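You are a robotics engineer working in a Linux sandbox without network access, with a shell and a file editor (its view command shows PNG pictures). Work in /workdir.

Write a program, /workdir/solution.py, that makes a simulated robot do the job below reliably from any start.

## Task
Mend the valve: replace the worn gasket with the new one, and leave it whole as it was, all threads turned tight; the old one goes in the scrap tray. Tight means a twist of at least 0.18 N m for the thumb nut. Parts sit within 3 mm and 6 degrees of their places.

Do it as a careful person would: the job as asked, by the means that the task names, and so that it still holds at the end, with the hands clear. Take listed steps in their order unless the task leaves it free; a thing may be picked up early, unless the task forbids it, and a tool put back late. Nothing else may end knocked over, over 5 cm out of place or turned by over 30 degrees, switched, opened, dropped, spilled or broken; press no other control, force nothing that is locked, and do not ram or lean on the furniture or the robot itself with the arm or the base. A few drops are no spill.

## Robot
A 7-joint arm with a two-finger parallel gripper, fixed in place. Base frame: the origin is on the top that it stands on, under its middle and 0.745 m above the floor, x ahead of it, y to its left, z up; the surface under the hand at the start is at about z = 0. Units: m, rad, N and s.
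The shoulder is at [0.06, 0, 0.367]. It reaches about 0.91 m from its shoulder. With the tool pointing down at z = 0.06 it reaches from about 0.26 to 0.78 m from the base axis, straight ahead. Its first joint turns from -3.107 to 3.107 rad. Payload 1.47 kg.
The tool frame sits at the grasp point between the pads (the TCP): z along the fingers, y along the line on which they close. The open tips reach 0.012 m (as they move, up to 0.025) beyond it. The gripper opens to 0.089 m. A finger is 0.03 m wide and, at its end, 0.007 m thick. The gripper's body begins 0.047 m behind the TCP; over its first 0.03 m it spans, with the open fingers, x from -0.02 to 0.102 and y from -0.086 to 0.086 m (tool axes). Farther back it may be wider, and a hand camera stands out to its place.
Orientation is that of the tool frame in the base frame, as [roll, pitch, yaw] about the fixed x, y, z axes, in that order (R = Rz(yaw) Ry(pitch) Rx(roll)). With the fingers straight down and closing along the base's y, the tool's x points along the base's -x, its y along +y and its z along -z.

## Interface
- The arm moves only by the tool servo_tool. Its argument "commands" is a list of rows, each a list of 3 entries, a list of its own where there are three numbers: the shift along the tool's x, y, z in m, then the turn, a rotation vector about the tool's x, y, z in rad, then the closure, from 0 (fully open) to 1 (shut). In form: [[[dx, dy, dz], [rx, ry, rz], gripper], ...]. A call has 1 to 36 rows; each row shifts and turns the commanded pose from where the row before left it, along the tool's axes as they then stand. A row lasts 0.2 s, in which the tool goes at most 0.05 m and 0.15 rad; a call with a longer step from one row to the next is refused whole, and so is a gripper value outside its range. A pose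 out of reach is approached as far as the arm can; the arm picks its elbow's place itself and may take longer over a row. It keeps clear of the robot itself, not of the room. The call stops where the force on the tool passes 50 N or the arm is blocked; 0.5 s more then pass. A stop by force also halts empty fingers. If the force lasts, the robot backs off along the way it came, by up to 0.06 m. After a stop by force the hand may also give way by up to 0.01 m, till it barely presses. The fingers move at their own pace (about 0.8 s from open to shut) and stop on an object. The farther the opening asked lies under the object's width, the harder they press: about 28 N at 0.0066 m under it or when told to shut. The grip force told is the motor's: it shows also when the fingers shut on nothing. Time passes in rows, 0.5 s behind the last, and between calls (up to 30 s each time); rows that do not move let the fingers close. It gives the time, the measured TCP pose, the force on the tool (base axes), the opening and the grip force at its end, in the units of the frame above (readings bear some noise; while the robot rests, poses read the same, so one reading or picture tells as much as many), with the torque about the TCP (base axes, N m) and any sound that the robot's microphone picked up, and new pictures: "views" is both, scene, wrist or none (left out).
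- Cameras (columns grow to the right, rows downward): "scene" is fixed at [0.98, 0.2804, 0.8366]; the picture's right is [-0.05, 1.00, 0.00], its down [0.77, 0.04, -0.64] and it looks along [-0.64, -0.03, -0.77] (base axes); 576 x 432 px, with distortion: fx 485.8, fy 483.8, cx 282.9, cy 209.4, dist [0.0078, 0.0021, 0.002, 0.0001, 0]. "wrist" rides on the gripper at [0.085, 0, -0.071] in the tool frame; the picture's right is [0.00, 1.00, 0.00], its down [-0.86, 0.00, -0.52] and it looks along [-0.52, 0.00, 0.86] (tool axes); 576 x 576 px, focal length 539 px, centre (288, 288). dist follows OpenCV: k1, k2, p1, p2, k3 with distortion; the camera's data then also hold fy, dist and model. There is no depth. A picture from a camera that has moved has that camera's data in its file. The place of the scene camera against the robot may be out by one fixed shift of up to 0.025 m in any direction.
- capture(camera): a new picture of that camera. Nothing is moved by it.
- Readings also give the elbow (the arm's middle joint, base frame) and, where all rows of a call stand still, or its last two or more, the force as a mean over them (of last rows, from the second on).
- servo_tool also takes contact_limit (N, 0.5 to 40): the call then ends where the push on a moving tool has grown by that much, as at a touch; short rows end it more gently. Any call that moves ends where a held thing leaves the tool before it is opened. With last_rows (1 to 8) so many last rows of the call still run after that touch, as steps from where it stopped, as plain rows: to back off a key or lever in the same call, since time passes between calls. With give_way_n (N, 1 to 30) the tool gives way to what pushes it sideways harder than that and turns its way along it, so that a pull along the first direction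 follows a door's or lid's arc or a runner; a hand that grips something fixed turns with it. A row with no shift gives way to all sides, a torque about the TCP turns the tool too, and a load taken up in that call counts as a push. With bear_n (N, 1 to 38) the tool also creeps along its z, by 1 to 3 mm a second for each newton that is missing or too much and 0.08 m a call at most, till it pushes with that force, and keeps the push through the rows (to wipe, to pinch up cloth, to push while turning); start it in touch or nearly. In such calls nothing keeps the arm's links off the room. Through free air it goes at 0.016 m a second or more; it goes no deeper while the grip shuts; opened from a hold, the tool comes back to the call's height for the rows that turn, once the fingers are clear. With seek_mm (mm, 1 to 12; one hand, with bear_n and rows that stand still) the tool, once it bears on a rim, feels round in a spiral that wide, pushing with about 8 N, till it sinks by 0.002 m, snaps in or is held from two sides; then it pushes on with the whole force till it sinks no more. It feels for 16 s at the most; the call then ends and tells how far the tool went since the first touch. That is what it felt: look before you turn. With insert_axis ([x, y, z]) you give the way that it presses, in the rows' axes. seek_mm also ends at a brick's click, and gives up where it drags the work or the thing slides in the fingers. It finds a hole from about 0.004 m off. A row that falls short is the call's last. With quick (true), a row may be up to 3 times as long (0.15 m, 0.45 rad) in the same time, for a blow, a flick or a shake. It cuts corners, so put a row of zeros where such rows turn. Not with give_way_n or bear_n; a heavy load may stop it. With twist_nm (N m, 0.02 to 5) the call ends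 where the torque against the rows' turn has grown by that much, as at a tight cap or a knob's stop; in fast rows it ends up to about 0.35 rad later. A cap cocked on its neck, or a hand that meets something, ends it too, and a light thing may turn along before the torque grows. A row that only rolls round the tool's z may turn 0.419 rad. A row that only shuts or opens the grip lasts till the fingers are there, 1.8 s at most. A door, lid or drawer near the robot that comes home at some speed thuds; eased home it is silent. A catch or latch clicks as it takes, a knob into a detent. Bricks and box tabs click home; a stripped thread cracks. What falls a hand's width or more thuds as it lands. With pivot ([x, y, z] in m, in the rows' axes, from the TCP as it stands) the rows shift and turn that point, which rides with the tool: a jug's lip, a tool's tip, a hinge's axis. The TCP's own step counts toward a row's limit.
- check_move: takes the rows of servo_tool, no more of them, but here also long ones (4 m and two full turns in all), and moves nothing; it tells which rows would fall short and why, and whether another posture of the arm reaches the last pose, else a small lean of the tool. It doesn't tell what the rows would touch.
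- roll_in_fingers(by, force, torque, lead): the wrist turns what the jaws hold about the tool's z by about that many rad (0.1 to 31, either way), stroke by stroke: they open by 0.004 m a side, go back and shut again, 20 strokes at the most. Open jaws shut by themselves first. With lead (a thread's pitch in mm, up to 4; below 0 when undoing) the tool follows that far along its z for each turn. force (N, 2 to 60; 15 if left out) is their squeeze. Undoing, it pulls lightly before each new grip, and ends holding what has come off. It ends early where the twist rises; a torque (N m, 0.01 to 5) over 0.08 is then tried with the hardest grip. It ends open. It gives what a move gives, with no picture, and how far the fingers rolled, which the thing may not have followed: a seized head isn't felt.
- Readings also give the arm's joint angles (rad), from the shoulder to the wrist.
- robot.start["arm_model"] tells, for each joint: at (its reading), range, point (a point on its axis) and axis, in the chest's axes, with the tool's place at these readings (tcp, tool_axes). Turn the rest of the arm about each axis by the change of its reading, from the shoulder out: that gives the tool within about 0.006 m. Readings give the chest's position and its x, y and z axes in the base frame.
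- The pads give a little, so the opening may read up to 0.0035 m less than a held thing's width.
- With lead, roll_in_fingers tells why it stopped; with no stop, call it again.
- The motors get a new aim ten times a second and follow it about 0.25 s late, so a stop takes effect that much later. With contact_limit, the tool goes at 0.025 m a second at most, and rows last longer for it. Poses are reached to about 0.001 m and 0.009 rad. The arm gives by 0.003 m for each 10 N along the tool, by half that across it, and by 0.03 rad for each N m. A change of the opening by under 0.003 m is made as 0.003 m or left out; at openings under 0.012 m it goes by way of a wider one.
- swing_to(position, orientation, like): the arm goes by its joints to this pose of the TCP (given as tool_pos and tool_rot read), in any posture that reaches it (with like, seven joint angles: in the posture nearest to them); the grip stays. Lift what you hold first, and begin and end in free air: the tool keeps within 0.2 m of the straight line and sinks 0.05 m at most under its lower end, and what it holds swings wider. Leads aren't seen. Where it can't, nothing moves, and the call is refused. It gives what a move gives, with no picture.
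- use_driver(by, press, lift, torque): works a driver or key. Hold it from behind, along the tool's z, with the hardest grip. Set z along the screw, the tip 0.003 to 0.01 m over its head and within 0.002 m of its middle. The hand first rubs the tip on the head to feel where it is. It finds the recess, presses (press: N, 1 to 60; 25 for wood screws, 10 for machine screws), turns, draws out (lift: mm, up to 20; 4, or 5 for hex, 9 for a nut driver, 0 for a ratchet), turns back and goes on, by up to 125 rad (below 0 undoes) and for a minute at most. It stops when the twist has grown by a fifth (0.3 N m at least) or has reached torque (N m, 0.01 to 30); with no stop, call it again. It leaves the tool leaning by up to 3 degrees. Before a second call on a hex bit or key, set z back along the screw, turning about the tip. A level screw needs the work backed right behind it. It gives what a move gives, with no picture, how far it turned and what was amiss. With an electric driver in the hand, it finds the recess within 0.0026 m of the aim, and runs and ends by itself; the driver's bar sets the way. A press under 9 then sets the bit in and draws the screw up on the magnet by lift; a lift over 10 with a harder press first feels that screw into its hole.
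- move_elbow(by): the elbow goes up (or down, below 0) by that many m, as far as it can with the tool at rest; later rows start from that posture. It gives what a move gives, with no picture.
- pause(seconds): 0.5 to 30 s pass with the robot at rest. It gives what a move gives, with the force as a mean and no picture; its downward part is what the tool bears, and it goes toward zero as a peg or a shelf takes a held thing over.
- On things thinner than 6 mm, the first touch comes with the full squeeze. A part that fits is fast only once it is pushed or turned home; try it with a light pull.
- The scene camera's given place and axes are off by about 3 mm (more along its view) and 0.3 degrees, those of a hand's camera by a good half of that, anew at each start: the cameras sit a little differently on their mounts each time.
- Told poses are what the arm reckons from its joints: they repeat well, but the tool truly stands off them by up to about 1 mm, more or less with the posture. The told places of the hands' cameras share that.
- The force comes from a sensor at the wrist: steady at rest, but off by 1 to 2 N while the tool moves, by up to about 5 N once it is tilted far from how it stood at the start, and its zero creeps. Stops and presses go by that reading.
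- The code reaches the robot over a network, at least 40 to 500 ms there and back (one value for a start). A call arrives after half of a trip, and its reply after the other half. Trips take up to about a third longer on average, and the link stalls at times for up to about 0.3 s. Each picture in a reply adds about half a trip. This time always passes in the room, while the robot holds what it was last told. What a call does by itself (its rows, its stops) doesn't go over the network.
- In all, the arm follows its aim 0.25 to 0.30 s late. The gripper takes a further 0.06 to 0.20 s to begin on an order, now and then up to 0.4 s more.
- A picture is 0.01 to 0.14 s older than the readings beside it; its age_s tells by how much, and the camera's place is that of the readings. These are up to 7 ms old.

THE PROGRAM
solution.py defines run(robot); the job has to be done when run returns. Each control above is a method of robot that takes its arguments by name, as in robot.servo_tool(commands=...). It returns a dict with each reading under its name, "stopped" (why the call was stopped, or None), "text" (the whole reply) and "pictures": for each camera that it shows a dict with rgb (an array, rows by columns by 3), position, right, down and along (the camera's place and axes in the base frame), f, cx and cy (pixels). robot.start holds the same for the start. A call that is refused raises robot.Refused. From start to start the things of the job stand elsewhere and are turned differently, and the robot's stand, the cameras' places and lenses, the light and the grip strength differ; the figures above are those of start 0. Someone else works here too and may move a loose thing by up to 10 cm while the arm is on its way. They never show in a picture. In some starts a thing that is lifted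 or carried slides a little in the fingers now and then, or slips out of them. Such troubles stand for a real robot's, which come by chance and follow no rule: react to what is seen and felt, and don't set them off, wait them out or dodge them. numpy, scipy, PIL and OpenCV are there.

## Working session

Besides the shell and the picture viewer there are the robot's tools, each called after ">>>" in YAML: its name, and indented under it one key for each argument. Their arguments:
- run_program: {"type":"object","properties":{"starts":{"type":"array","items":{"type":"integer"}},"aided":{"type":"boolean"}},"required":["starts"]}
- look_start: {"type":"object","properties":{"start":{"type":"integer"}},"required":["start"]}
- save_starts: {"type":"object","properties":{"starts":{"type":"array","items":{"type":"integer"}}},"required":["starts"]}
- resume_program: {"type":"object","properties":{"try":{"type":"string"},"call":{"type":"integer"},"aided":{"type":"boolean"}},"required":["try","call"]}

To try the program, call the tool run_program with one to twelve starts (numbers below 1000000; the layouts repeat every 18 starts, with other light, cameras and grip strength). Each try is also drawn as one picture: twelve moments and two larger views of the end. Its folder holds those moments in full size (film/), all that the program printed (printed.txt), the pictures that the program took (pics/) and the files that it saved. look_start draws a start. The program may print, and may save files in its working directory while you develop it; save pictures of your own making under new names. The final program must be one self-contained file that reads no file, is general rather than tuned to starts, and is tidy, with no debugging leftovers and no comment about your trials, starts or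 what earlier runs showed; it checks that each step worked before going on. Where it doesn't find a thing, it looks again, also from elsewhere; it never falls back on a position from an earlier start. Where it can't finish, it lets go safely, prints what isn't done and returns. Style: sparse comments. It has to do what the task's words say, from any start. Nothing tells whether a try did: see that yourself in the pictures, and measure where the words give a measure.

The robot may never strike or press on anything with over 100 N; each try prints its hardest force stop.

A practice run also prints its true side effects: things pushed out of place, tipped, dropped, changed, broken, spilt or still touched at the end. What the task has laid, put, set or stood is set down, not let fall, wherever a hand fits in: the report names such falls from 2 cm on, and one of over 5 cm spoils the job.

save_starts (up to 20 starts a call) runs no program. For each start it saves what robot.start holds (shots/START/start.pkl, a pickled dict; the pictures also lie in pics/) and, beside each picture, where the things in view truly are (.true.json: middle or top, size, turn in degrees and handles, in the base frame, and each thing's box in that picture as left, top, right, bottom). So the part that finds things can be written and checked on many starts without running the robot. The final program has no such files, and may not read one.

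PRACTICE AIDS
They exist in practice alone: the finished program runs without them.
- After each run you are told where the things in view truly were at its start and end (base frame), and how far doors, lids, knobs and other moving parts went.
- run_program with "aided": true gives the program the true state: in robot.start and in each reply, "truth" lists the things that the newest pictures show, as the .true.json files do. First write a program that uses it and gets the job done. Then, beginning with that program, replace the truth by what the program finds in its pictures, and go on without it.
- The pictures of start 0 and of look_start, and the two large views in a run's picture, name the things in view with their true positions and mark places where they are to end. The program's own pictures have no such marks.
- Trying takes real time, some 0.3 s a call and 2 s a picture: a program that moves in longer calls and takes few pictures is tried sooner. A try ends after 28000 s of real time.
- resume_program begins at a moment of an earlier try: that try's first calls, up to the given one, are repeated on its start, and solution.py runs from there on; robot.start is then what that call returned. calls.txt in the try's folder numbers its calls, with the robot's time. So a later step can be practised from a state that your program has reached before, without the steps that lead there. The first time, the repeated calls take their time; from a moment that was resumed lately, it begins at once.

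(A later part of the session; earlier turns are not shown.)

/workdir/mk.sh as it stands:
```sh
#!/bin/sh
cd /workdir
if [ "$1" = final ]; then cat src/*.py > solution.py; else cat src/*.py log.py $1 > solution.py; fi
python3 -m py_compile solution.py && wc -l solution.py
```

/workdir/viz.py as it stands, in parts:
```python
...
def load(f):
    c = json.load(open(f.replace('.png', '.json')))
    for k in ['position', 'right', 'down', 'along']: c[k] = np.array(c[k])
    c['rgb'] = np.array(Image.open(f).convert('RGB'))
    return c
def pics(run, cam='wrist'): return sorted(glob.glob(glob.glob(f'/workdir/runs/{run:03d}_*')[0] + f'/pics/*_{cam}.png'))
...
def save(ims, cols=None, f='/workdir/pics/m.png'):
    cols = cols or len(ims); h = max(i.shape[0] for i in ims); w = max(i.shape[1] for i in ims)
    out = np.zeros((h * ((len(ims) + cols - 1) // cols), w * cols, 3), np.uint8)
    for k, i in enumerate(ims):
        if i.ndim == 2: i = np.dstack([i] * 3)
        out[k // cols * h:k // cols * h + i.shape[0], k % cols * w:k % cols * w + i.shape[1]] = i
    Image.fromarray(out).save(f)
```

View /workdir/runs/057_start230/film.png

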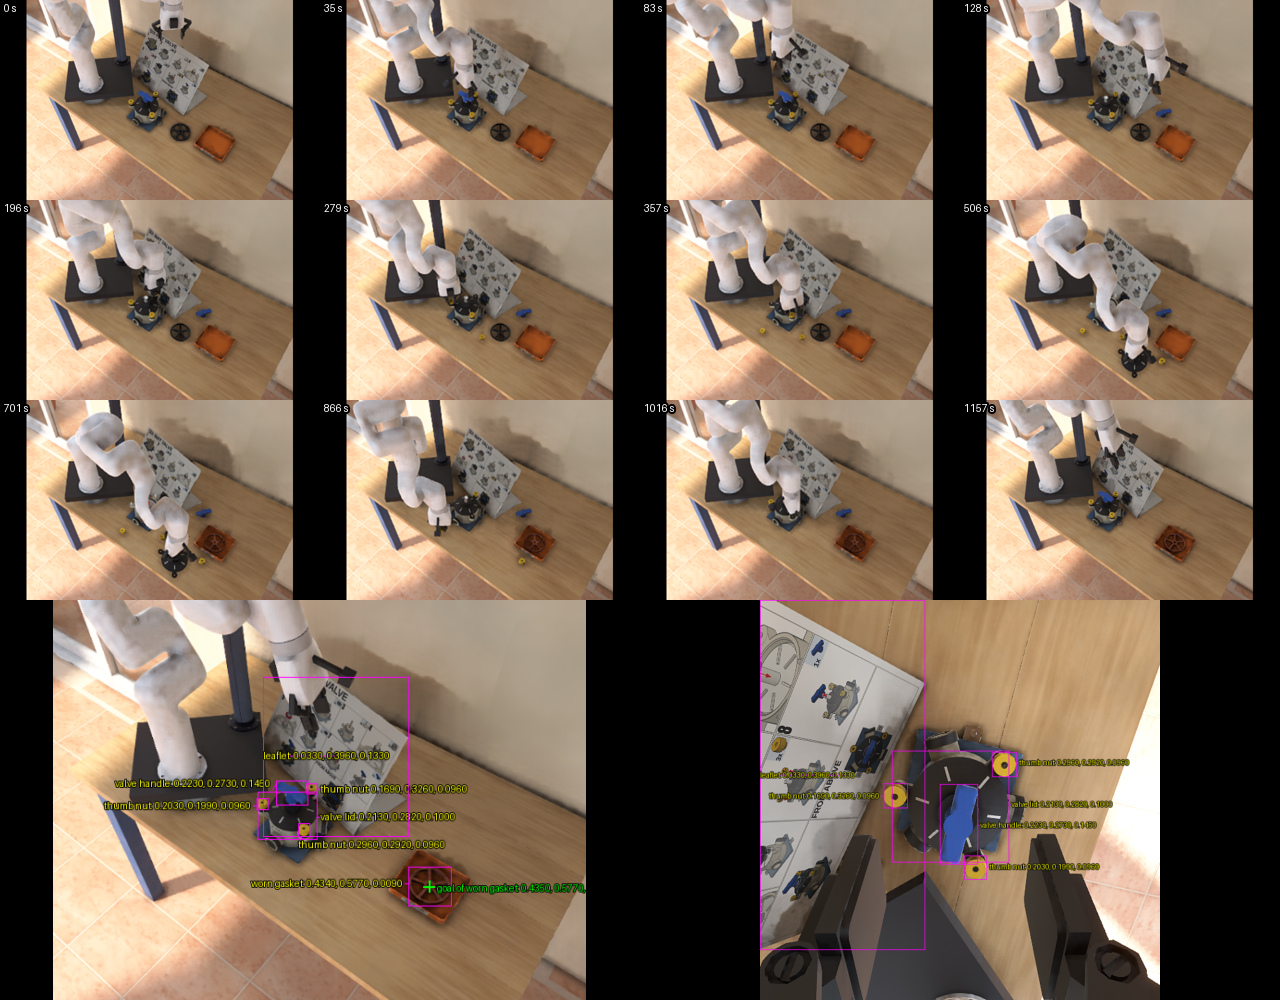

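View /workdir/runs/057_start228/film.png

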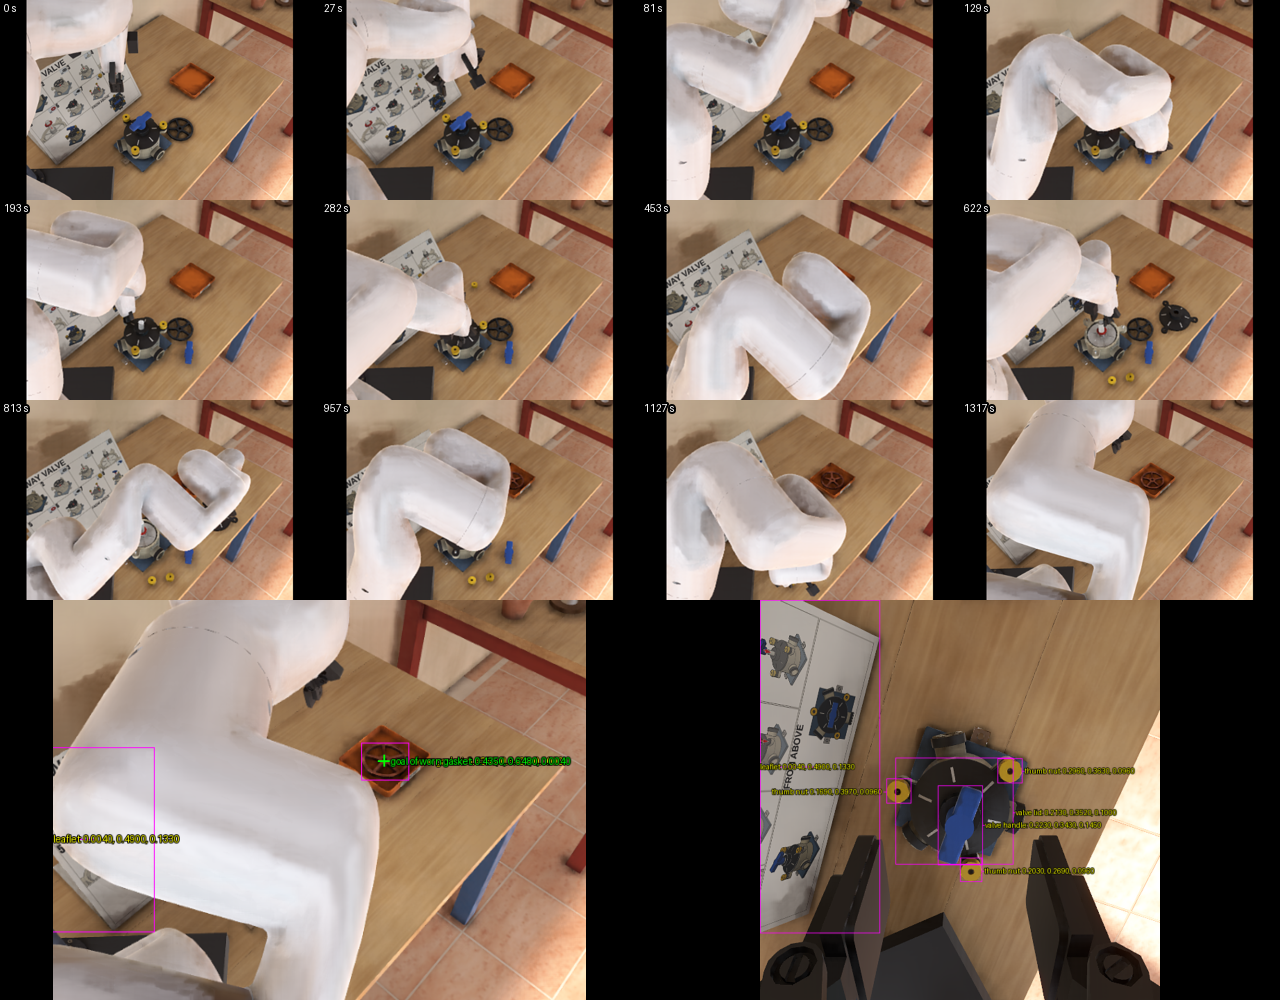

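```bash
cd /workdir && ls runs/057_start230/film; awk '{printf "%s:%s%s ", $1, $2, ($4=="servo_tool"?"":substr($4,1,1))} NR==62{exit}' runs/057_start230/calls.txt; python3 - <<'EOF'
import glob
from PIL import Image
fs = sorted(glob.glob('/workdir/runs/057_start230/film/*.png'))
print(); print(fs[:6], Image.open(fs[0]).size)
ims=[Image.open(f).convert('RGB') for f in fs[:6]]
w,h=ims[0].size
M=Image.new('RGB',(3*w,2*h))
for i,im in enumerate(ims): M.paste(im,((i%3)*w,(i//3)*h))
M.save('/workdir/pics/leaf230.png')
EOF
cat > solution.py <<'EOF'
def run(robot):
    print(robot.start['text'])
EOF
```

```text
00_0s.png
01_35s.png
02_83s.png
03_128s.png
04_196s.png
05_279s.png
06_357s.png
07_506s.png
08_701s.png
09_866s.png
10_1016s.png
11_1157s.png
1:0.1c 2:7.5 3:10.7 4:10.8c 5:14.9 6:15.0c 7:19.2 8:19.3c 9:23.5 10:23.6c 11:28.7 12:34.7 13:34.8c 14:40.7 15:40.8c 16:46.8 17:46.9c 18:50.2 19:60.4 20:60.5c 21:61.7 22:67.0 23:67.2c 24:77.5 25:79.2 26:79.3c 27:82.8 28:90.2 29:90.3c 30:93.0 31:93.1c 32:96.6 33:97.8 34:98.0c 35:101.9 36:103.0 37:106.7 38:113.9 39:114.0c 40:115.3 41:117.7 42:119.1 43:120.8 44:120.9c 45:125.3 46:128.3 47:128.4c 48:133.7 49:143.4 50:143.5c 51:146.2 52:146.3c 53:148.7 54:150.0 55:150.1c 56:151.8 57:156.5 58:161.5 59:165.4 60:169.5 61:173.4 62:177.0 
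['/workdir/runs/057_start230/film/00_0s.png', '/workdir/runs/057_start230/film/01_35s.png', '/workdir/runs/057_start230/film/02_83s.png', '/workdir/runs/057_start230/film/03_128s.png', '/workdir/runs/057_start230/film/04_196s.png', '/workdir/runs/057_start230/film/05_279s.png'] (640, 400)
```

View /workdir/pics/leaf230.png

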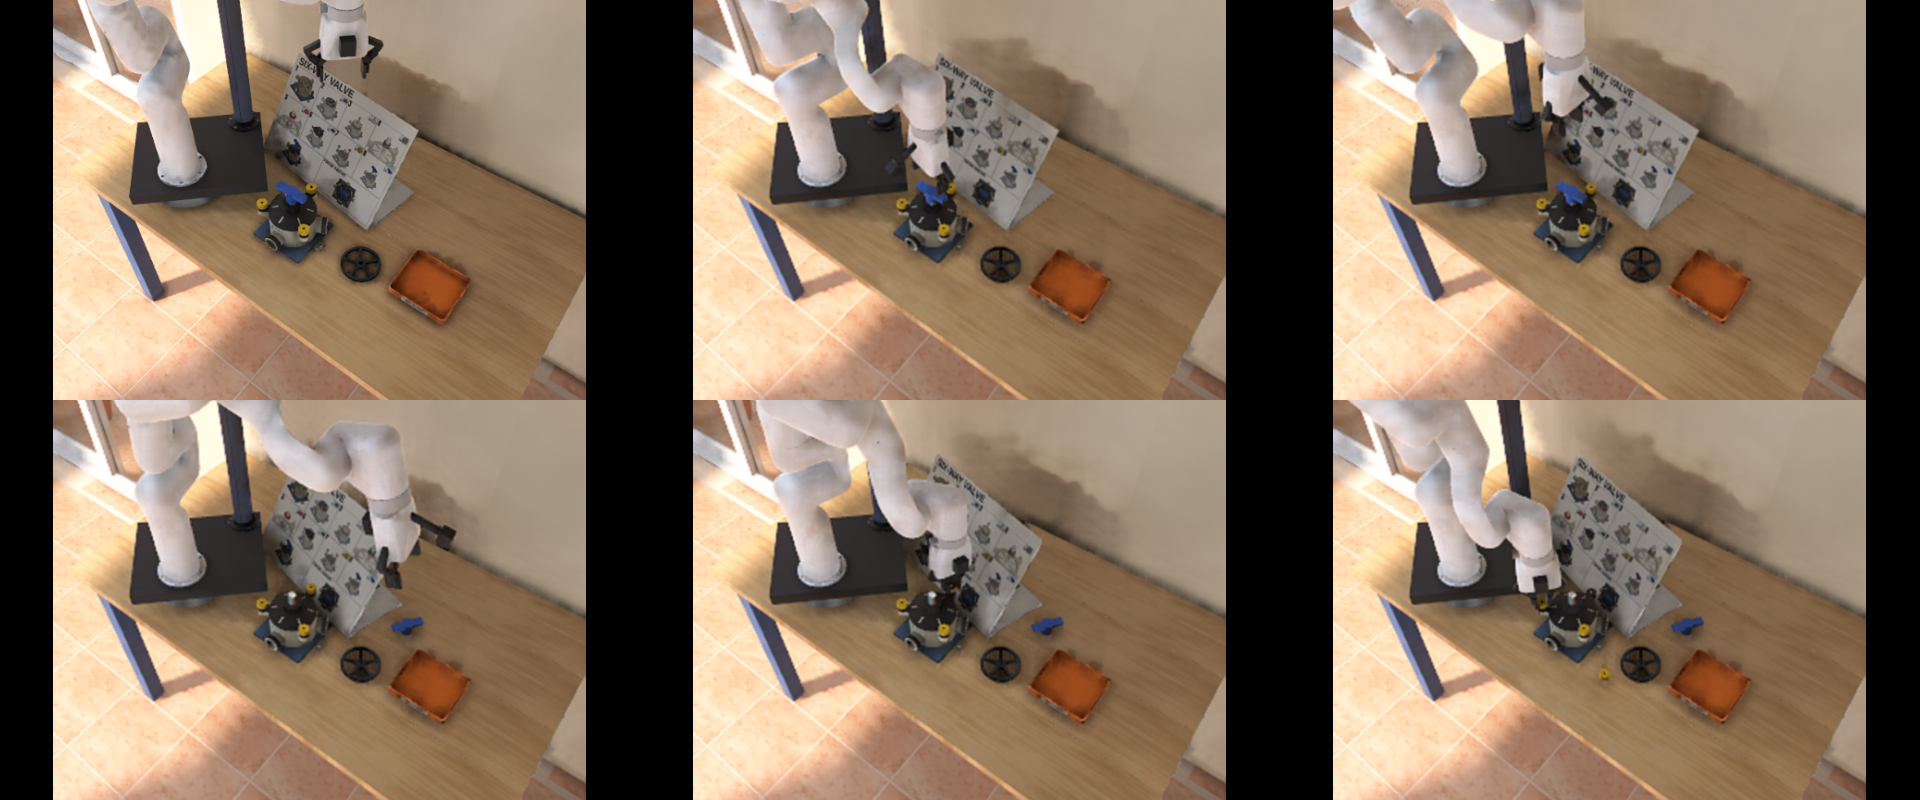

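>>> resume_program:
  try: "057_start228"
  call: 432
  aided: true

```text
start 228: the program ran to its end; ended at 1294 s after 0 calls; force stops 0; side effects: valve handle is still touched; picture: runs/058_start228/film.png
truly, at the start (base frame, m): new gasket middle [0.362, 0.405, 0.005], turned 87.0 degrees; valve lid middle [0.213, 0.353, 0.1], turned 45.0 degrees; thumb nut middle [0.169, 0.397, 0.095], turned 45.0 degrees; thumb nut middle [0.203, 0.269, 0.096], turned 45.0 degrees; thumb nut middle [0.296, 0.363, 0.096], turned 45.0 degrees; valve handle middle [0.223, 0.343, 0.145], turned 45.0 degrees; valve scrap top [0.435, 0.647, 0.004], turned 45.0 degrees; leaflet middle [0.004, 0.49, 0.133], turned 46.0 degrees
truly, at the end (base frame, m): valve lid middle [0.213, 0.352, 0.1], turned 45.0 degrees; thumb nut middle [0.169, 0.397, 0.096], turned -111.0 degrees; thumb nut middle [0.203, 0.269, 0.096], turned 120.0 degrees; thumb nut middle [0.296, 0.363, 0.096], turned -62.0 degrees; valve handle middle [0.223, 0.344, 0.146], turned 45.0 degrees; worn gasket middle [0.436, 0.649, 0.009], turned 142.0 degrees; valve scrap top [0.435, 0.648, 0.004], turned 45.0 degrees; leaflet middle [0.004, 0.49, 0.133], turned 46.0 degrees; scrap tray middle [0.435, 0.648, 0.011], turned 45.0 degrees
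time_s: 1293.8
tool_pos: [0.2233, 0.3434, 0.1883]
tool_rot: [3.14, 0.0, 1.122]
force: [-0.2, 0.1, 2.1]
wrist_torque: [-0.01, -0.03, 0.0]
gripper_width: 0.0
grip_force: 21.9
joint angles: [-0.668, 0.234, 1.775, 2.538, -0.367, 0.686, 0.279]
elbow: [0.137, 0.005, 0.6548]
joints allow a turn about the tool's z of: [2.967, -3.84]
chest position: [0.0001, 0.0002, 0.367]
chest axes: [[1.0, 0.0, 0.0], [0.0, 1.0, 0.0], [0.0, 0.0, 1.0]]
stopped in row 17: the force on the tool changed by as much as was asked; the commanded pose now lies on the row's line, as far along as the tool got
```

```bash
cd /workdir; cat solution.py
```

```text
def run(robot):
    print(robot.start['text'])
```

>>> resume_program:
  try: "057_start228"
  call: 433
  aided: true

```text
start 228: the program ran to its end; ended at 1296 s after 0 calls; force stops 1, the hardest at 56 N; side effects: valve handle is still touched; picture: runs/059_start228/film.png
truly, at the start (base frame, m): new gasket middle [0.362, 0.405, 0.005], turned 87.0 degrees; valve lid middle [0.213, 0.353, 0.1], turned 45.0 degrees; thumb nut middle [0.169, 0.397, 0.095], turned 45.0 degrees; thumb nut middle [0.203, 0.269, 0.096], turned 45.0 degrees; thumb nut middle [0.296, 0.363, 0.096], turned 45.0 degrees; valve handle middle [0.223, 0.343, 0.145], turned 45.0 degrees; valve scrap top [0.435, 0.647, 0.004], turned 45.0 degrees; leaflet middle [0.004, 0.49, 0.133], turned 46.0 degrees
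truly, at the end (base frame, m): valve lid middle [0.213, 0.352, 0.1], turned 45.0 degrees; thumb nut middle [0.169, 0.397, 0.096], turned -111.0 degrees; thumb nut middle [0.203, 0.269, 0.096], turned 120.0 degrees; thumb nut middle [0.296, 0.363, 0.096], turned -62.0 degrees; valve handle middle [0.223, 0.343, 0.145], turned 45.0 degrees; worn gasket middle [0.436, 0.649, 0.009], turned 142.0 degrees; valve scrap top [0.435, 0.648, 0.004], turned 45.0 degrees; leaflet middle [0.004, 0.49, 0.133], turned 46.0 degrees; scrap tray middle [0.435, 0.648, 0.011], turned 45.0 degrees
time_s: 1295.5
tool_pos: [0.2234, 0.3443, 0.1873]
tool_rot: [3.14, 0.014, 1.122]
force: [0.1, 0.2, 1.6]
mean force: [-3.53, -10.41, 23.69]
wrist_torque: [0.0, 0.0, 0.0]
gripper_width: 0.0
grip_force: 22.1
joint angles: [-0.63, 0.215, 1.74, 2.525, -0.337, 0.695, 0.258]
elbow: [0.1341, 0.01, 0.6551]
joints allow a turn about the tool's z of: [2.967, -3.84]
chest position: [0.0001, 0.0002, 0.367]
chest axes: [[1.0, 0.0, 0.0], [0.0, 1.0, 0.0], [0.0, 0.0, 1.0]]
heard: snap
stops so far: 1, the hardest at 56 N
stopped in row 4: the force on the tool passed its limit at 56 N (the readings are from after the stop); the commanded pose is now the measured one
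```

>>> resume_program:
  try: "057_start230"
  call: 44
  aided: true

```text
start 230: the program ran to its end; ended at 121 s after 0 calls; force stops 0; side effects: none; picture: runs/060_start230/film.png
truly, at the start (base frame, m): new gasket middle [0.35, 0.426, 0.005], turned 151.0 degrees; valve lid middle [0.213, 0.282, 0.1], turned 45.0 degrees; thumb nut middle [0.169, 0.326, 0.095], turned 45.0 degrees; thumb nut middle [0.203, 0.199, 0.096], turned 45.0 degrees; thumb nut middle [0.296, 0.292, 0.096], turned 45.0 degrees; valve handle middle [0.223, 0.272, 0.145], turned 45.0 degrees; valve scrap top [0.435, 0.576, 0.004], turned 45.0 degrees; leaflet middle [0.026, 0.416, 0.133], turned 36.0 degrees
truly, at the end (base frame, m): new gasket middle [0.35, 0.426, 0.005], turned 151.0 degrees; valve rotor middle [0.223, 0.272, 0.106], turned 46.0 degrees; valve lid middle [0.213, 0.282, 0.1], turned 45.0 degrees; thumb nut middle [0.169, 0.326, 0.095], turned 45.0 degrees; thumb nut middle [0.203, 0.199, 0.096], turned 45.0 degrees; thumb nut middle [0.296, 0.292, 0.096], turned 45.0 degrees; valve handle middle [0.263, 0.562, 0.018], turned 100.0 degrees; valve scrap top [0.435, 0.576, 0.004], turned 45.0 degrees; scrap tray middle [0.435, 0.576, 0.011], turned 45.0 degrees; leaflet middle [0.026, 0.416, 0.133], turned 36.0 degrees
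taken
```

>>> resume_program:
  try: "057_start230"
  call: 45
  aided: true

```text
start 230: the program ran to its end; ended at 125 s after 0 calls; force stops 0; side effects: none; picture: runs/061_start230/film.png
truly, at the start (base frame, m): new gasket middle [0.35, 0.426, 0.005], turned 151.0 degrees; valve lid middle [0.213, 0.282, 0.1], turned 45.0 degrees; thumb nut middle [0.169, 0.326, 0.095], turned 45.0 degrees; thumb nut middle [0.203, 0.199, 0.096], turned 45.0 degrees; thumb nut middle [0.296, 0.292, 0.096], turned 45.0 degrees; valve handle middle [0.223, 0.272, 0.145], turned 45.0 degrees; valve scrap top [0.435, 0.576, 0.004], turned 45.0 degrees; leaflet middle [0.026, 0.416, 0.133], turned 36.0 degrees
truly, at the end (base frame, m): new gasket middle [0.35, 0.426, 0.005], turned 151.0 degrees; valve rotor middle [0.223, 0.272, 0.106], turned 46.0 degrees; valve lid middle [0.213, 0.282, 0.1], turned 45.0 degrees; thumb nut middle [0.169, 0.326, 0.095], turned 45.0 degrees; thumb nut middle [0.203, 0.199, 0.096], turned 45.0 degrees; thumb nut middle [0.296, 0.292, 0.096], turned 45.0 degrees; valve handle middle [0.263, 0.562, 0.018], turned 100.0 degrees; valve scrap top [0.435, 0.576, 0.004], turned 45.0 degrees; leaflet middle [0.037, 0.388, 0.133], turned 29.0 degrees; scrap tray middle [0.435, 0.576, 0.011], turned 45.0 degrees
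time_s: 125.3
tool_pos: [0.2618, 0.5631, 0.3922]
tool_rot: [-3.141, 0.004, 1.751]
force: [0.4, -0.1, 0.5]
wrist_torque: [0.02, 0.07, 0.01]
gripper_width: 0.0888
grip_force: 0.1
joint angles: [1.211, 0.442, 0.023, 1.267, -0.012, 1.436, -0.518]
elbow: [0.1201, 0.1618, 0.6089]
joints allow a turn about the tool's z of: [3.665, -2.618]
chest position: [-0.0001, 0.0, 0.367]
chest axes: [[1.0, 0.0, 0.0], [0.0, 1.0, 0.0], [0.0, 0.0, 1.0]]
```

>>> resume_program:
  try: "057_start230"
  call: 43
  aided: true

```text
start 230: the program ran to its end; ended at 121 s after 0 calls; force stops 0; side effects: none; picture: runs/062_start230/film.png
truly, at the start (base frame, m): new gasket middle [0.35, 0.426, 0.005], turned 151.0 degrees; valve lid middle [0.213, 0.282, 0.1], turned 45.0 degrees; thumb nut middle [0.169, 0.326, 0.095], turned 45.0 degrees; thumb nut middle [0.203, 0.199, 0.096], turned 45.0 degrees; thumb nut middle [0.296, 0.292, 0.096], turned 45.0 degrees; valve handle middle [0.223, 0.272, 0.145], turned 45.0 degrees; valve scrap top [0.435, 0.576, 0.004], turned 45.0 degrees; leaflet middle [0.026, 0.416, 0.133], turned 36.0 degrees
truly, at the end (base frame, m): new gasket middle [0.35, 0.426, 0.005], turned 151.0 degrees; valve rotor middle [0.223, 0.272, 0.106], turned 46.0 degrees; valve lid middle [0.213, 0.282, 0.1], turned 45.0 degrees; thumb nut middle [0.169, 0.326, 0.095], turned 45.0 degrees; thumb nut middle [0.203, 0.199, 0.096], turned 45.0 degrees; thumb nut middle [0.296, 0.292, 0.096], turned 45.0 degrees; valve handle middle [0.263, 0.562, 0.018], turned 100.0 degrees; valve scrap top [0.435, 0.576, 0.004], turned 45.0 degrees; scrap tray middle [0.435, 0.576, 0.011], turned 45.0 degrees; leaflet middle [0.026, 0.416, 0.133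], turned 36.0 degrees
time_s: 120.8
tool_pos: [0.2624, 0.5628, 0.0736]
tool_rot: [-3.141, 0.002, 1.751]
force: [0.1, -0.2, 0.6]
wrist_torque: [0.04, 0.01, 0.0]
gripper_width: 0.048
grip_force: 0.1
joint angles: [1.21, 0.791, 0.019, 1.665, -0.023, 0.689, -0.51]
elbow: [0.1461, 0.2298, 0.5359]
joints allow a turn about the tool's z of: [4.189, -2.967]
chest position: [-0.0001, 0.0, 0.367]
chest axes: [[1.0, 0.0, 0.0], [0.0, 1.0, 0.0], [0.0, 0.0, 1.0]]
```

>>> resume_program:
  try: "057_start230"
  call: 46
  aided: true

```text
start 230: the program ran to its end; ended at 128 s after 0 calls; force stops 0; side effects: none; picture: runs/063_start230/film.png
truly, at the start (base frame, m): new gasket middle [0.35, 0.426, 0.005], turned 151.0 degrees; valve lid middle [0.213, 0.282, 0.1], turned 45.0 degrees; thumb nut middle [0.169, 0.326, 0.095], turned 45.0 degrees; thumb nut middle [0.203, 0.199, 0.096], turned 45.0 degrees; thumb nut middle [0.296, 0.292, 0.096], turned 45.0 degrees; valve handle middle [0.223, 0.272, 0.145], turned 45.0 degrees; valve scrap top [0.435, 0.576, 0.004], turned 45.0 degrees; leaflet middle [0.026, 0.416, 0.133], turned 36.0 degrees
truly, at the end (base frame, m): new gasket middle [0.35, 0.426, 0.005], turned 151.0 degrees; valve rotor middle [0.223, 0.272, 0.106], turned 46.0 degrees; valve lid middle [0.213, 0.282, 0.1], turned 45.0 degrees; thumb nut middle [0.169, 0.326, 0.095], turned 45.0 degrees; thumb nut middle [0.203, 0.199, 0.096], turned 45.0 degrees; thumb nut middle [0.296, 0.292, 0.096], turned 45.0 degrees; valve handle middle [0.263, 0.562, 0.018], turned 100.0 degrees; valve scrap top [0.435, 0.576, 0.004], turned 45.0 degrees; scrap tray middle [0.435, 0.576, 0.011], turned 45.0 degrees
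time_s: 128.3
tool_pos: [0.3836, 0.4777, 0.3924]
tool_rot: [3.14, -0.298, 0.974]
force: [0.3, 0.3, 0.7]
wrist_torque: [-0.06, 0.06, 0.0]
gripper_width: 0.0888
grip_force: 0.1
joint angles: [1.087, 0.108, -0.117, 1.819, 0.012, 0.918, -0.007]
elbow: [0.1041, 0.0708, 0.6529]
joints allow a turn about the tool's z of: [2.967, -2.967]
chest position: [-0.0001, 0.0, 0.367]
chest axes: [[1.0, 0.0, 0.0], [0.0, 1.0, 0.0], [0.0, 0.0, 1.0]]
```

```bash
cd /workdir && ./mk.sh final; cat off.py; echo ------; cat park.py; echo ------; sed -n 1,70p sim.py; python3 - <<'EOF'
import json, glob, pickle, numpy as np
t = json.load(open(sorted(glob.glob('shots/104/pics/*scene*.true.json'))[0]))
print([it for it in (t if isinstance(t, list) else t['things']) if it['name']=='leaflet'])
for f in sorted(glob.glob('runs/0[45]*/pics.pkl')):
    try: P = pickle.load(open(f,'rb'))
    except Exception as e: continue
    L = [(p['n'], t['centre'], t['yaw']) for p in P for t in (p.get('truth') or []) if t['name']=='leaflet']
    if L:
        d = [np.linalg.norm(np.array(c)-L[0][1]) for _,c,_ in L]
        if max(d) > 0.0015: print(f, L[0], L[int(np.argmax(np.array(d)>0.0015))], round(max(d),3))
print(len(glob.glob('runs/0[45]*/pics.pkl')))
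EOF
```

```text
1628 solution.py
exec(open('/workdir/dev.py').read())
import re, ast
class R: start = pickle.load(open('/workdir/shots/0/start.pkl', 'rb'))
WALL = 0.565
def job_of(run, s):
    L = logged(run, s)
    line = [l for l in open(rundir(run, s) + '/log.txt') if ' valve [' in l and ' lens ' in l][0]
    n = int(line.split()[0])
    def pose(key):
        a, b = re.search(key + r' (\[[^\]]*\]) (\[[^\]]*\])', line).groups()
        return level(np.array(ast.literal_eval(a)) / 1000, np.radians(ast.literal_eval(b)[2]))
    ps = [lp(e) for e in L if 'wrist' in e[0] and e[1]['n'] <= n and 'hand' in e[1]]
    ps = [p for p in ps if p.hand[2, 3] > 0.25]
    for p in ps: p.balance = ps[-1].balance
    j = Job(R); j.valve, j.tray, j.new.pose = pose('valve'), pose('tray'), pose('new')
    seats = [HANDLE_Z * UP, *polar(STUD_CIRCLE, STUD_ANGLES, NUT_Z), LID_Z * UP, ROTOR_Z * UP, GASKET_Z * UP]
    for part, seat in zip(j.parts, seats): part.pose = part.home = j.valve @ frame(seat)
    j.bench = Bench(j.valve, ps, j.things())
    return j, ps
def layouts():
    out = {}
    for d in sorted(glob.glob('/workdir/runs/04[0-9]_start*') + glob.glob('/workdir/runs/03[689]_start*')):
        run, s = map(int, re.search(r'(\d+)_start(\d+)$', d).groups())
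        out[s % 18] = (run, s)
    return [out[k] for k in sorted(out)]
def draw(j, ps, label='', marks=()):
    b = j.bench
    acc = np.zeros(b.grid.shape, np.float32); n = np.zeros(b.grid.shape[:2])
    for p in ps[::-1]:
        uv = p.project(b.grid); seen = p.read(p.clear, b.grid, False)
        acc += sample(p.smooth, uv) * seen[..., None]; n += seen
    im = cv2.resize((acc / np.maximum(n, 1)[..., None]).astype(np.uint8), None, fx=2, fy=2)
    def px(P): return tuple(np.rint((np.asarray(P)[:2] - b.origin[:2])[::-1] / CELL * 2).astype(int).tolist())
    cs, _ = cv2.findContours(cv2.resize((b.margin > 0).astype(np.uint8), None, fx=2, fy=2), cv2.RETR_LIST, cv2.CHAIN_APPROX_NONE)
    cv2.drawContours(im, cs, -1, (0, 255, 0), 1)
    cs, _ = cv2.findContours(cv2.resize((b.air > 0).astype(np.uint8), None, fx=2, fy=2), cv2.RETR_LIST, cv2.CHAIN_APPROX_NONE)
    cv2.drawContours(im, cs, -1, (255, 0, 255), 2)
    cv2.line(im, px(apply(j.valve, np.array([-.9, WALL, 0]))), px(apply(j.valve, np.array([.9, WALL, 0]))), (255, 0, 0), 2)
    for m, r, t in j.things(): cv2.circle(im, px(m), int(r / CELL * 2), (255, 255, 255), 1)
    for T, c in marks:
        cv2.line(im, px(T[:3, 3]), px(apply(T, np.array([0, 0, -0.25]))), c, 2); cv2.circle(im, px(T[:3, 3]), 3, c, -1)
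    cv2.circle(im, px(SHOULDER), 4, (255, 0, 0), -1)
    for r in (0.4, 0.6): cv2.circle(im, px(SHOULDER), int(r / CELL * 2), (90, 90, 255), 1)
    im = np.ascontiguousarray(im[::-1, ::-1][20:-20, 20:-20])
    cv2.putText(im, str(label), (5, 20), 0, 0.7, (255, 255, 255), 2)
    return im
if __name__ == '__main__':
    ims, jobs = [], {}
    for run, s in layouts():
        j, ps = job_of(run, s)
        jobs[s % 18] = dict(valve=j.valve, tray=j.tray, new=j.new.pose, origin=j.bench.origin, grid=j.bench.grid, margin=j.bench.margin, space=j.bench.space, air=j.bench.air)
        for part in (j.handle, *j.nuts, j.lid, j.rotor):
            part.pose, part.habit = frame(j.bare_spot(part)), part.hold.frames[0]
        ims.append(cv2.resize(draw(j, ps, s % 18), None, fx=0.7, fy=0.7, interpolation=cv2.INTER_AREA))
    pickle.dump(jobs, open('/workdir/jobs.pkl', 'wb'))
    save(ims, 6)
------
exec(open('/workdir/dev.py').read())
class R: start = pickle.load(open('/workdir/shots/0/start.pkl', 'rb'))
def job_of(s):
    run = 25 if s < 12 else 26
    S = pickle.load(open(rundir(run, s) + '/survey.pkl', 'rb'))
    L = logged(run, s)
    ps = [lp(e) for e in L if 'wrist' in e[0]]
    ps = [p for p in ps if p.hand[2, 3] > 0.25]
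    for p in ps: p.eye, p.balance = p.told @ S['lens'], S['balance']
    j = Job(R); j.valve, j.tray, j.new.pose = S['valve'], S['tray'], S['new']
    seats = [HANDLE_Z * UP, *polar(STUD_CIRCLE, STUD_ANGLES, NUT_Z), LID_Z * UP, ROTOR_Z * UP, GASKET_Z * UP]
    for part, seat in zip(j.parts, seats): part.pose = part.home = j.valve @ frame(seat)
    return j, ps
def draw(j, ps, s):
    b = j.bench
    acc = np.zeros(b.grid.shape, np.float32); n = np.zeros(b.grid.shape[:2])
    for p in ps[::-1]:
        uv = p.project(b.grid); seen = p.read(p.clear, b.grid, False)
        acc += sample(p.smooth, uv) * seen[..., None]; n += seen
    im = (acc / np.maximum(n, 1)[..., None]).astype(np.uint8)
    im = cv2.resize(im, None, fx=2, fy=2)
    def px(P): return tuple(np.rint((np.asarray(P)[:2] - b.origin[:2])[::-1] / CELL * 2).astype(int).tolist())
    cs, _ = cv2.findContours(cv2.resize((b.margin > 0).astype(np.uint8), None, fx=2, fy=2), cv2.RETR_LIST, cv2.CHAIN_APPROX_NONE)
    cv2.drawContours(im, cs, -1, (0, 255, 0), 1)
    for m, r, t in j.things(): cv2.circle(im, px(m), int(r / CELL * 2), (255, 255, 255), 1)
    for p, c in zip(j.parts[:6], [(0, 0, 255), (255, 255, 0), (255, 255, 0), (255, 255, 0), (0, 0, 0), (255, 0, 255)]):
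        cv2.circle(im, px(p.parking), int(p.radius / CELL * 2), c, 2)
    cv2.circle(im, px(SHOULDER), 4, (255, 0, 0), -1)
    V = valve_truth(s)
    cv2.line(im, px(apply(V, np.array([-.6, -.225, 0]))), px(apply(V, np.array([.6, -.225, 0]))), (255, 0, 0), 1)
    im = np.ascontiguousarray(im[::-1, ::-1][20:-20, 20:-20])
    cv2.putText(im, str(s), (5, 20), 0, 0.7, (255, 255, 255), 2)
    return im
if __name__ == '__main__':
    ims = []
    for s in map(int, sys.argv[1:]):
        j, ps = job_of(s)
        t0 = time.process_time()
        j.bench = Bench(j.valve, ps, j.things())
        for part in (j.lid, j.rotor, j.handle, *j.nuts):
            j.parking(part)
        print(s, len(ps), '%.1fs' % (time.process_time() - t0), 'valve', np.round(coordinates(hand_at(j.valve[:3, 3], 0))[:2], 2), [np.round(apply(inv(j.valve), p.parking)[:2], 2).tolist() for p in j.parts[:6]])
        ims.append(draw(j, ps, s))
    save(ims, 3)
------
import sys
exec(open('/workdir/dev.py').read())
class R: start = pickle.load(open('/workdir/shots/0/start.pkl', 'rb'))
JOBS = pickle.load(open('/workdir/jobs.pkl', 'rb'))
class FakeArm:
    holding = False
    def glide(s, goal, *a, **k): s.pose = s.aim = raised(goal, 0.001); return False
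class Sim(Job):
    def __init__(s, k):
        super().__init__(R); d = JOBS[k]
        s.valve, s.tray, s.new.pose = d['valve'], d['tray'], d['new']
        s.bench = Bench.__new__(Bench)
        for n in ('origin', 'grid', 'margin', 'space', 'air'): setattr(s.bench, n, d[n])
        seats = [HANDLE_Z * UP, *polar(STUD_CIRCLE, STUD_ANGLES, NUT_Z), LID_Z * UP, ROTOR_Z * UP, GASKET_Z * UP]
        for part, seat in zip(s.parts, seats): part.pose = part.home = s.valve @ frame(seat)
        s.arm = FakeArm(); s.log = []
    def recheck(s, *a): return False
    def feasible(s, hand, opening, things):
        pts = apply(hand, np.vstack([HAND, fingertips(opening)]))
        return s.bench.gap(pts, things).min() > -0.006 and strain(hand) < 1.4 and headroom(hand, opening) > -0.002
    def pick(s, part, grip, hold):
        s.target = part.pose @ grip; s.gape = hold.opening; s.part = part
        s.log.append('pick w%.0f t%.2f' % (hold.width * 1000, coordinates(s.target)[5]))
        if not s.feasible(s.target, hold.opening, s.round_about(part, part.pose)): raise Blocked('x')
        part.held = inv(grip)
    def travel(s, goal):
        s.log[-1] += ' lay r%.2f off%.1f t%.2f' % tuple(coordinates(s.target)[[1, 3, 5]])
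        if not s.feasible(s.target, s.gape, s.round_about(s.part, s.target @ s.part.held)): raise Blocked('x')
    def release(s): pass
REST = {'handle': ((33, 0), (143, 106), (181, 180)), 'thumb nut': ((33, 0), (62, 52), (125, 90), (181, 180)), 'rotor': ((62, 0), (181, 120)), 'lid': ((75, 0), (181, 155))}
def settle(part, rng):
    lean = np.degrees(lean_of(part.pose))
    rest = next(r for top, r in REST[part.name] if lean < top)
    if part.name == 'handle' and 33 < lean < 75 and rng.random() < 0.4: rest = 180
    z = part.pose[:3, 2]; axis = np.cross(UP, z); axis /= np.linalg.norm(axis) + 1e-9
    R_ = frame(turn=axis * np.radians(rest - lean)) @ part.pose
    T = R_.copy(); T[:3, 3] += part.middle - apply(R_, part.heart) + polar(np.radians(rest - lean) * 0.015, np.arctan2(z[1], z[0]))
    part.pose = raised(T, -part.bottom(T))
    return lean, rest
def trial(k, name, seed, verbose=False):
    rng = np.random.default_rng(seed * 100 + k)
    j = Sim(k)
    order = [j.handle, *j.nuts, j.lid, j.rotor]
    part = {'handle': j.handle, 'nut': j.nuts[2], 'lid': j.lid, 'rotor': j.rotor}[name]
    for p in order[:order.index(part)]:
        p.pose, p.habit = frame(j.bare_spot(p)), p.hold.frames[0]
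    spot = j.bare_spot(part); part.habit = part.hold.frames[0]
    lean = rng.choice([r for _, r in REST[part.name][1:]])
    while True:
        at = spot + rng.random() * (j.valve[:3, 3] - spot) + rng.normal(size=3) * 0.04 * np.array([1, 1, 0])
        T = level(at, rng.uniform(0, 7)) @ frame(turn=(np.radians(lean), 0, 0)) @ frame(-part.heart)
        part.pose = raised(T, -part.bottom(T))
        if j.bench.gap(apply(part.pose, part.hull), j.things(part)).min() > 0 and j.bench.inland(at) > 0.02: break
    out = [str(lean)]
    for n in range(8):
        before = part.pose
        try:
            j.turn_over(part)
            lean, rest = settle(part, rng); out.append('%d>%d' % (lean, rest))
            if rest == 0: break
        except Blocked:
            part.pose = before; j.tried.append(j.target); out.append('B')
        except Stuck:
            out.append('STUCK'); break
    if verbose: print(k, name, 'r%.2f' % apart(at, SHOULDER), ' '.join(out), '|', '; '.join(j.log[:4]))
    return n + 1 if out[-1].endswith('>0') else 99
if __name__ == '__main__':
    name, seeds = sys.argv[1], int(sys.argv[2])
    res = [trial(k, name, seed, len(sys.argv) > 3) for seed in range(seeds) for k in range(18)]
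    print(name, dict(zip(*[a.tolist() for a in np.unique(res, return_counts=True)])))
[]
runs/040_start65/pics.pkl (4, [0.399, 0.108, 0.133], -2.0) (64, [0.401, 0.116, 0.133], 0.0) 0.009
runs/040_start68/pics.pkl (4, [0.026, 0.416, 0.133], 36.0) (79, [0.023, 0.418, 0.133], 37.0) 0.009
runs/041_start68/pics.pkl (4, [0.026, 0.416, 0.133], 36.0) (168, [0.014, 0.415, 0.133], 37.0) 0.016
runs/041_start70/pics.pkl (1, [-0.014, 0.456, 0.133], 36.0) (322, [-0.019, 0.454, 0.133], 36.0) 0.011
runs/041_start71/pics.pkl (1, [-0.03, 0.428, 0.133], 43.0) (489, [-0.033, 0.43, 0.133], 44.0) 0.024
runs/041_start72/pics.pkl (1, [0.194, 0.542, 0.133], 30.0) (98, [0.192, 0.546, 0.133], 29.0) 0.013
runs/043_start68/pics.pkl (4, [0.026, 0.416, 0.133], 36.0) (70, [0.027, 0.388, 0.133], 30.0) 0.032
runs/043_start71/pics.pkl (1, [-0.03, 0.428, 0.133], 43.0) (992, [-0.032, 0.429, 0.133], 43.0) 0.002
runs/044_start68/pics.pkl (4, [0.026, 0.416, 0.133], 36.0) (59, [0.023, 0.42, 0.133], 37.0) 0.035
runs/044_start77/pics.pkl (5, [0.426, 0.045, 0.133], -54.0) (117, [0.434, 0.049, 0.133], -52.0) 0.025
runs/045_start95/pics.pkl (5, [0.426, 0.045, 0.133], -54.0) (293, [0.422, 0.051, 0.133], -54.0) 0.007
73
```

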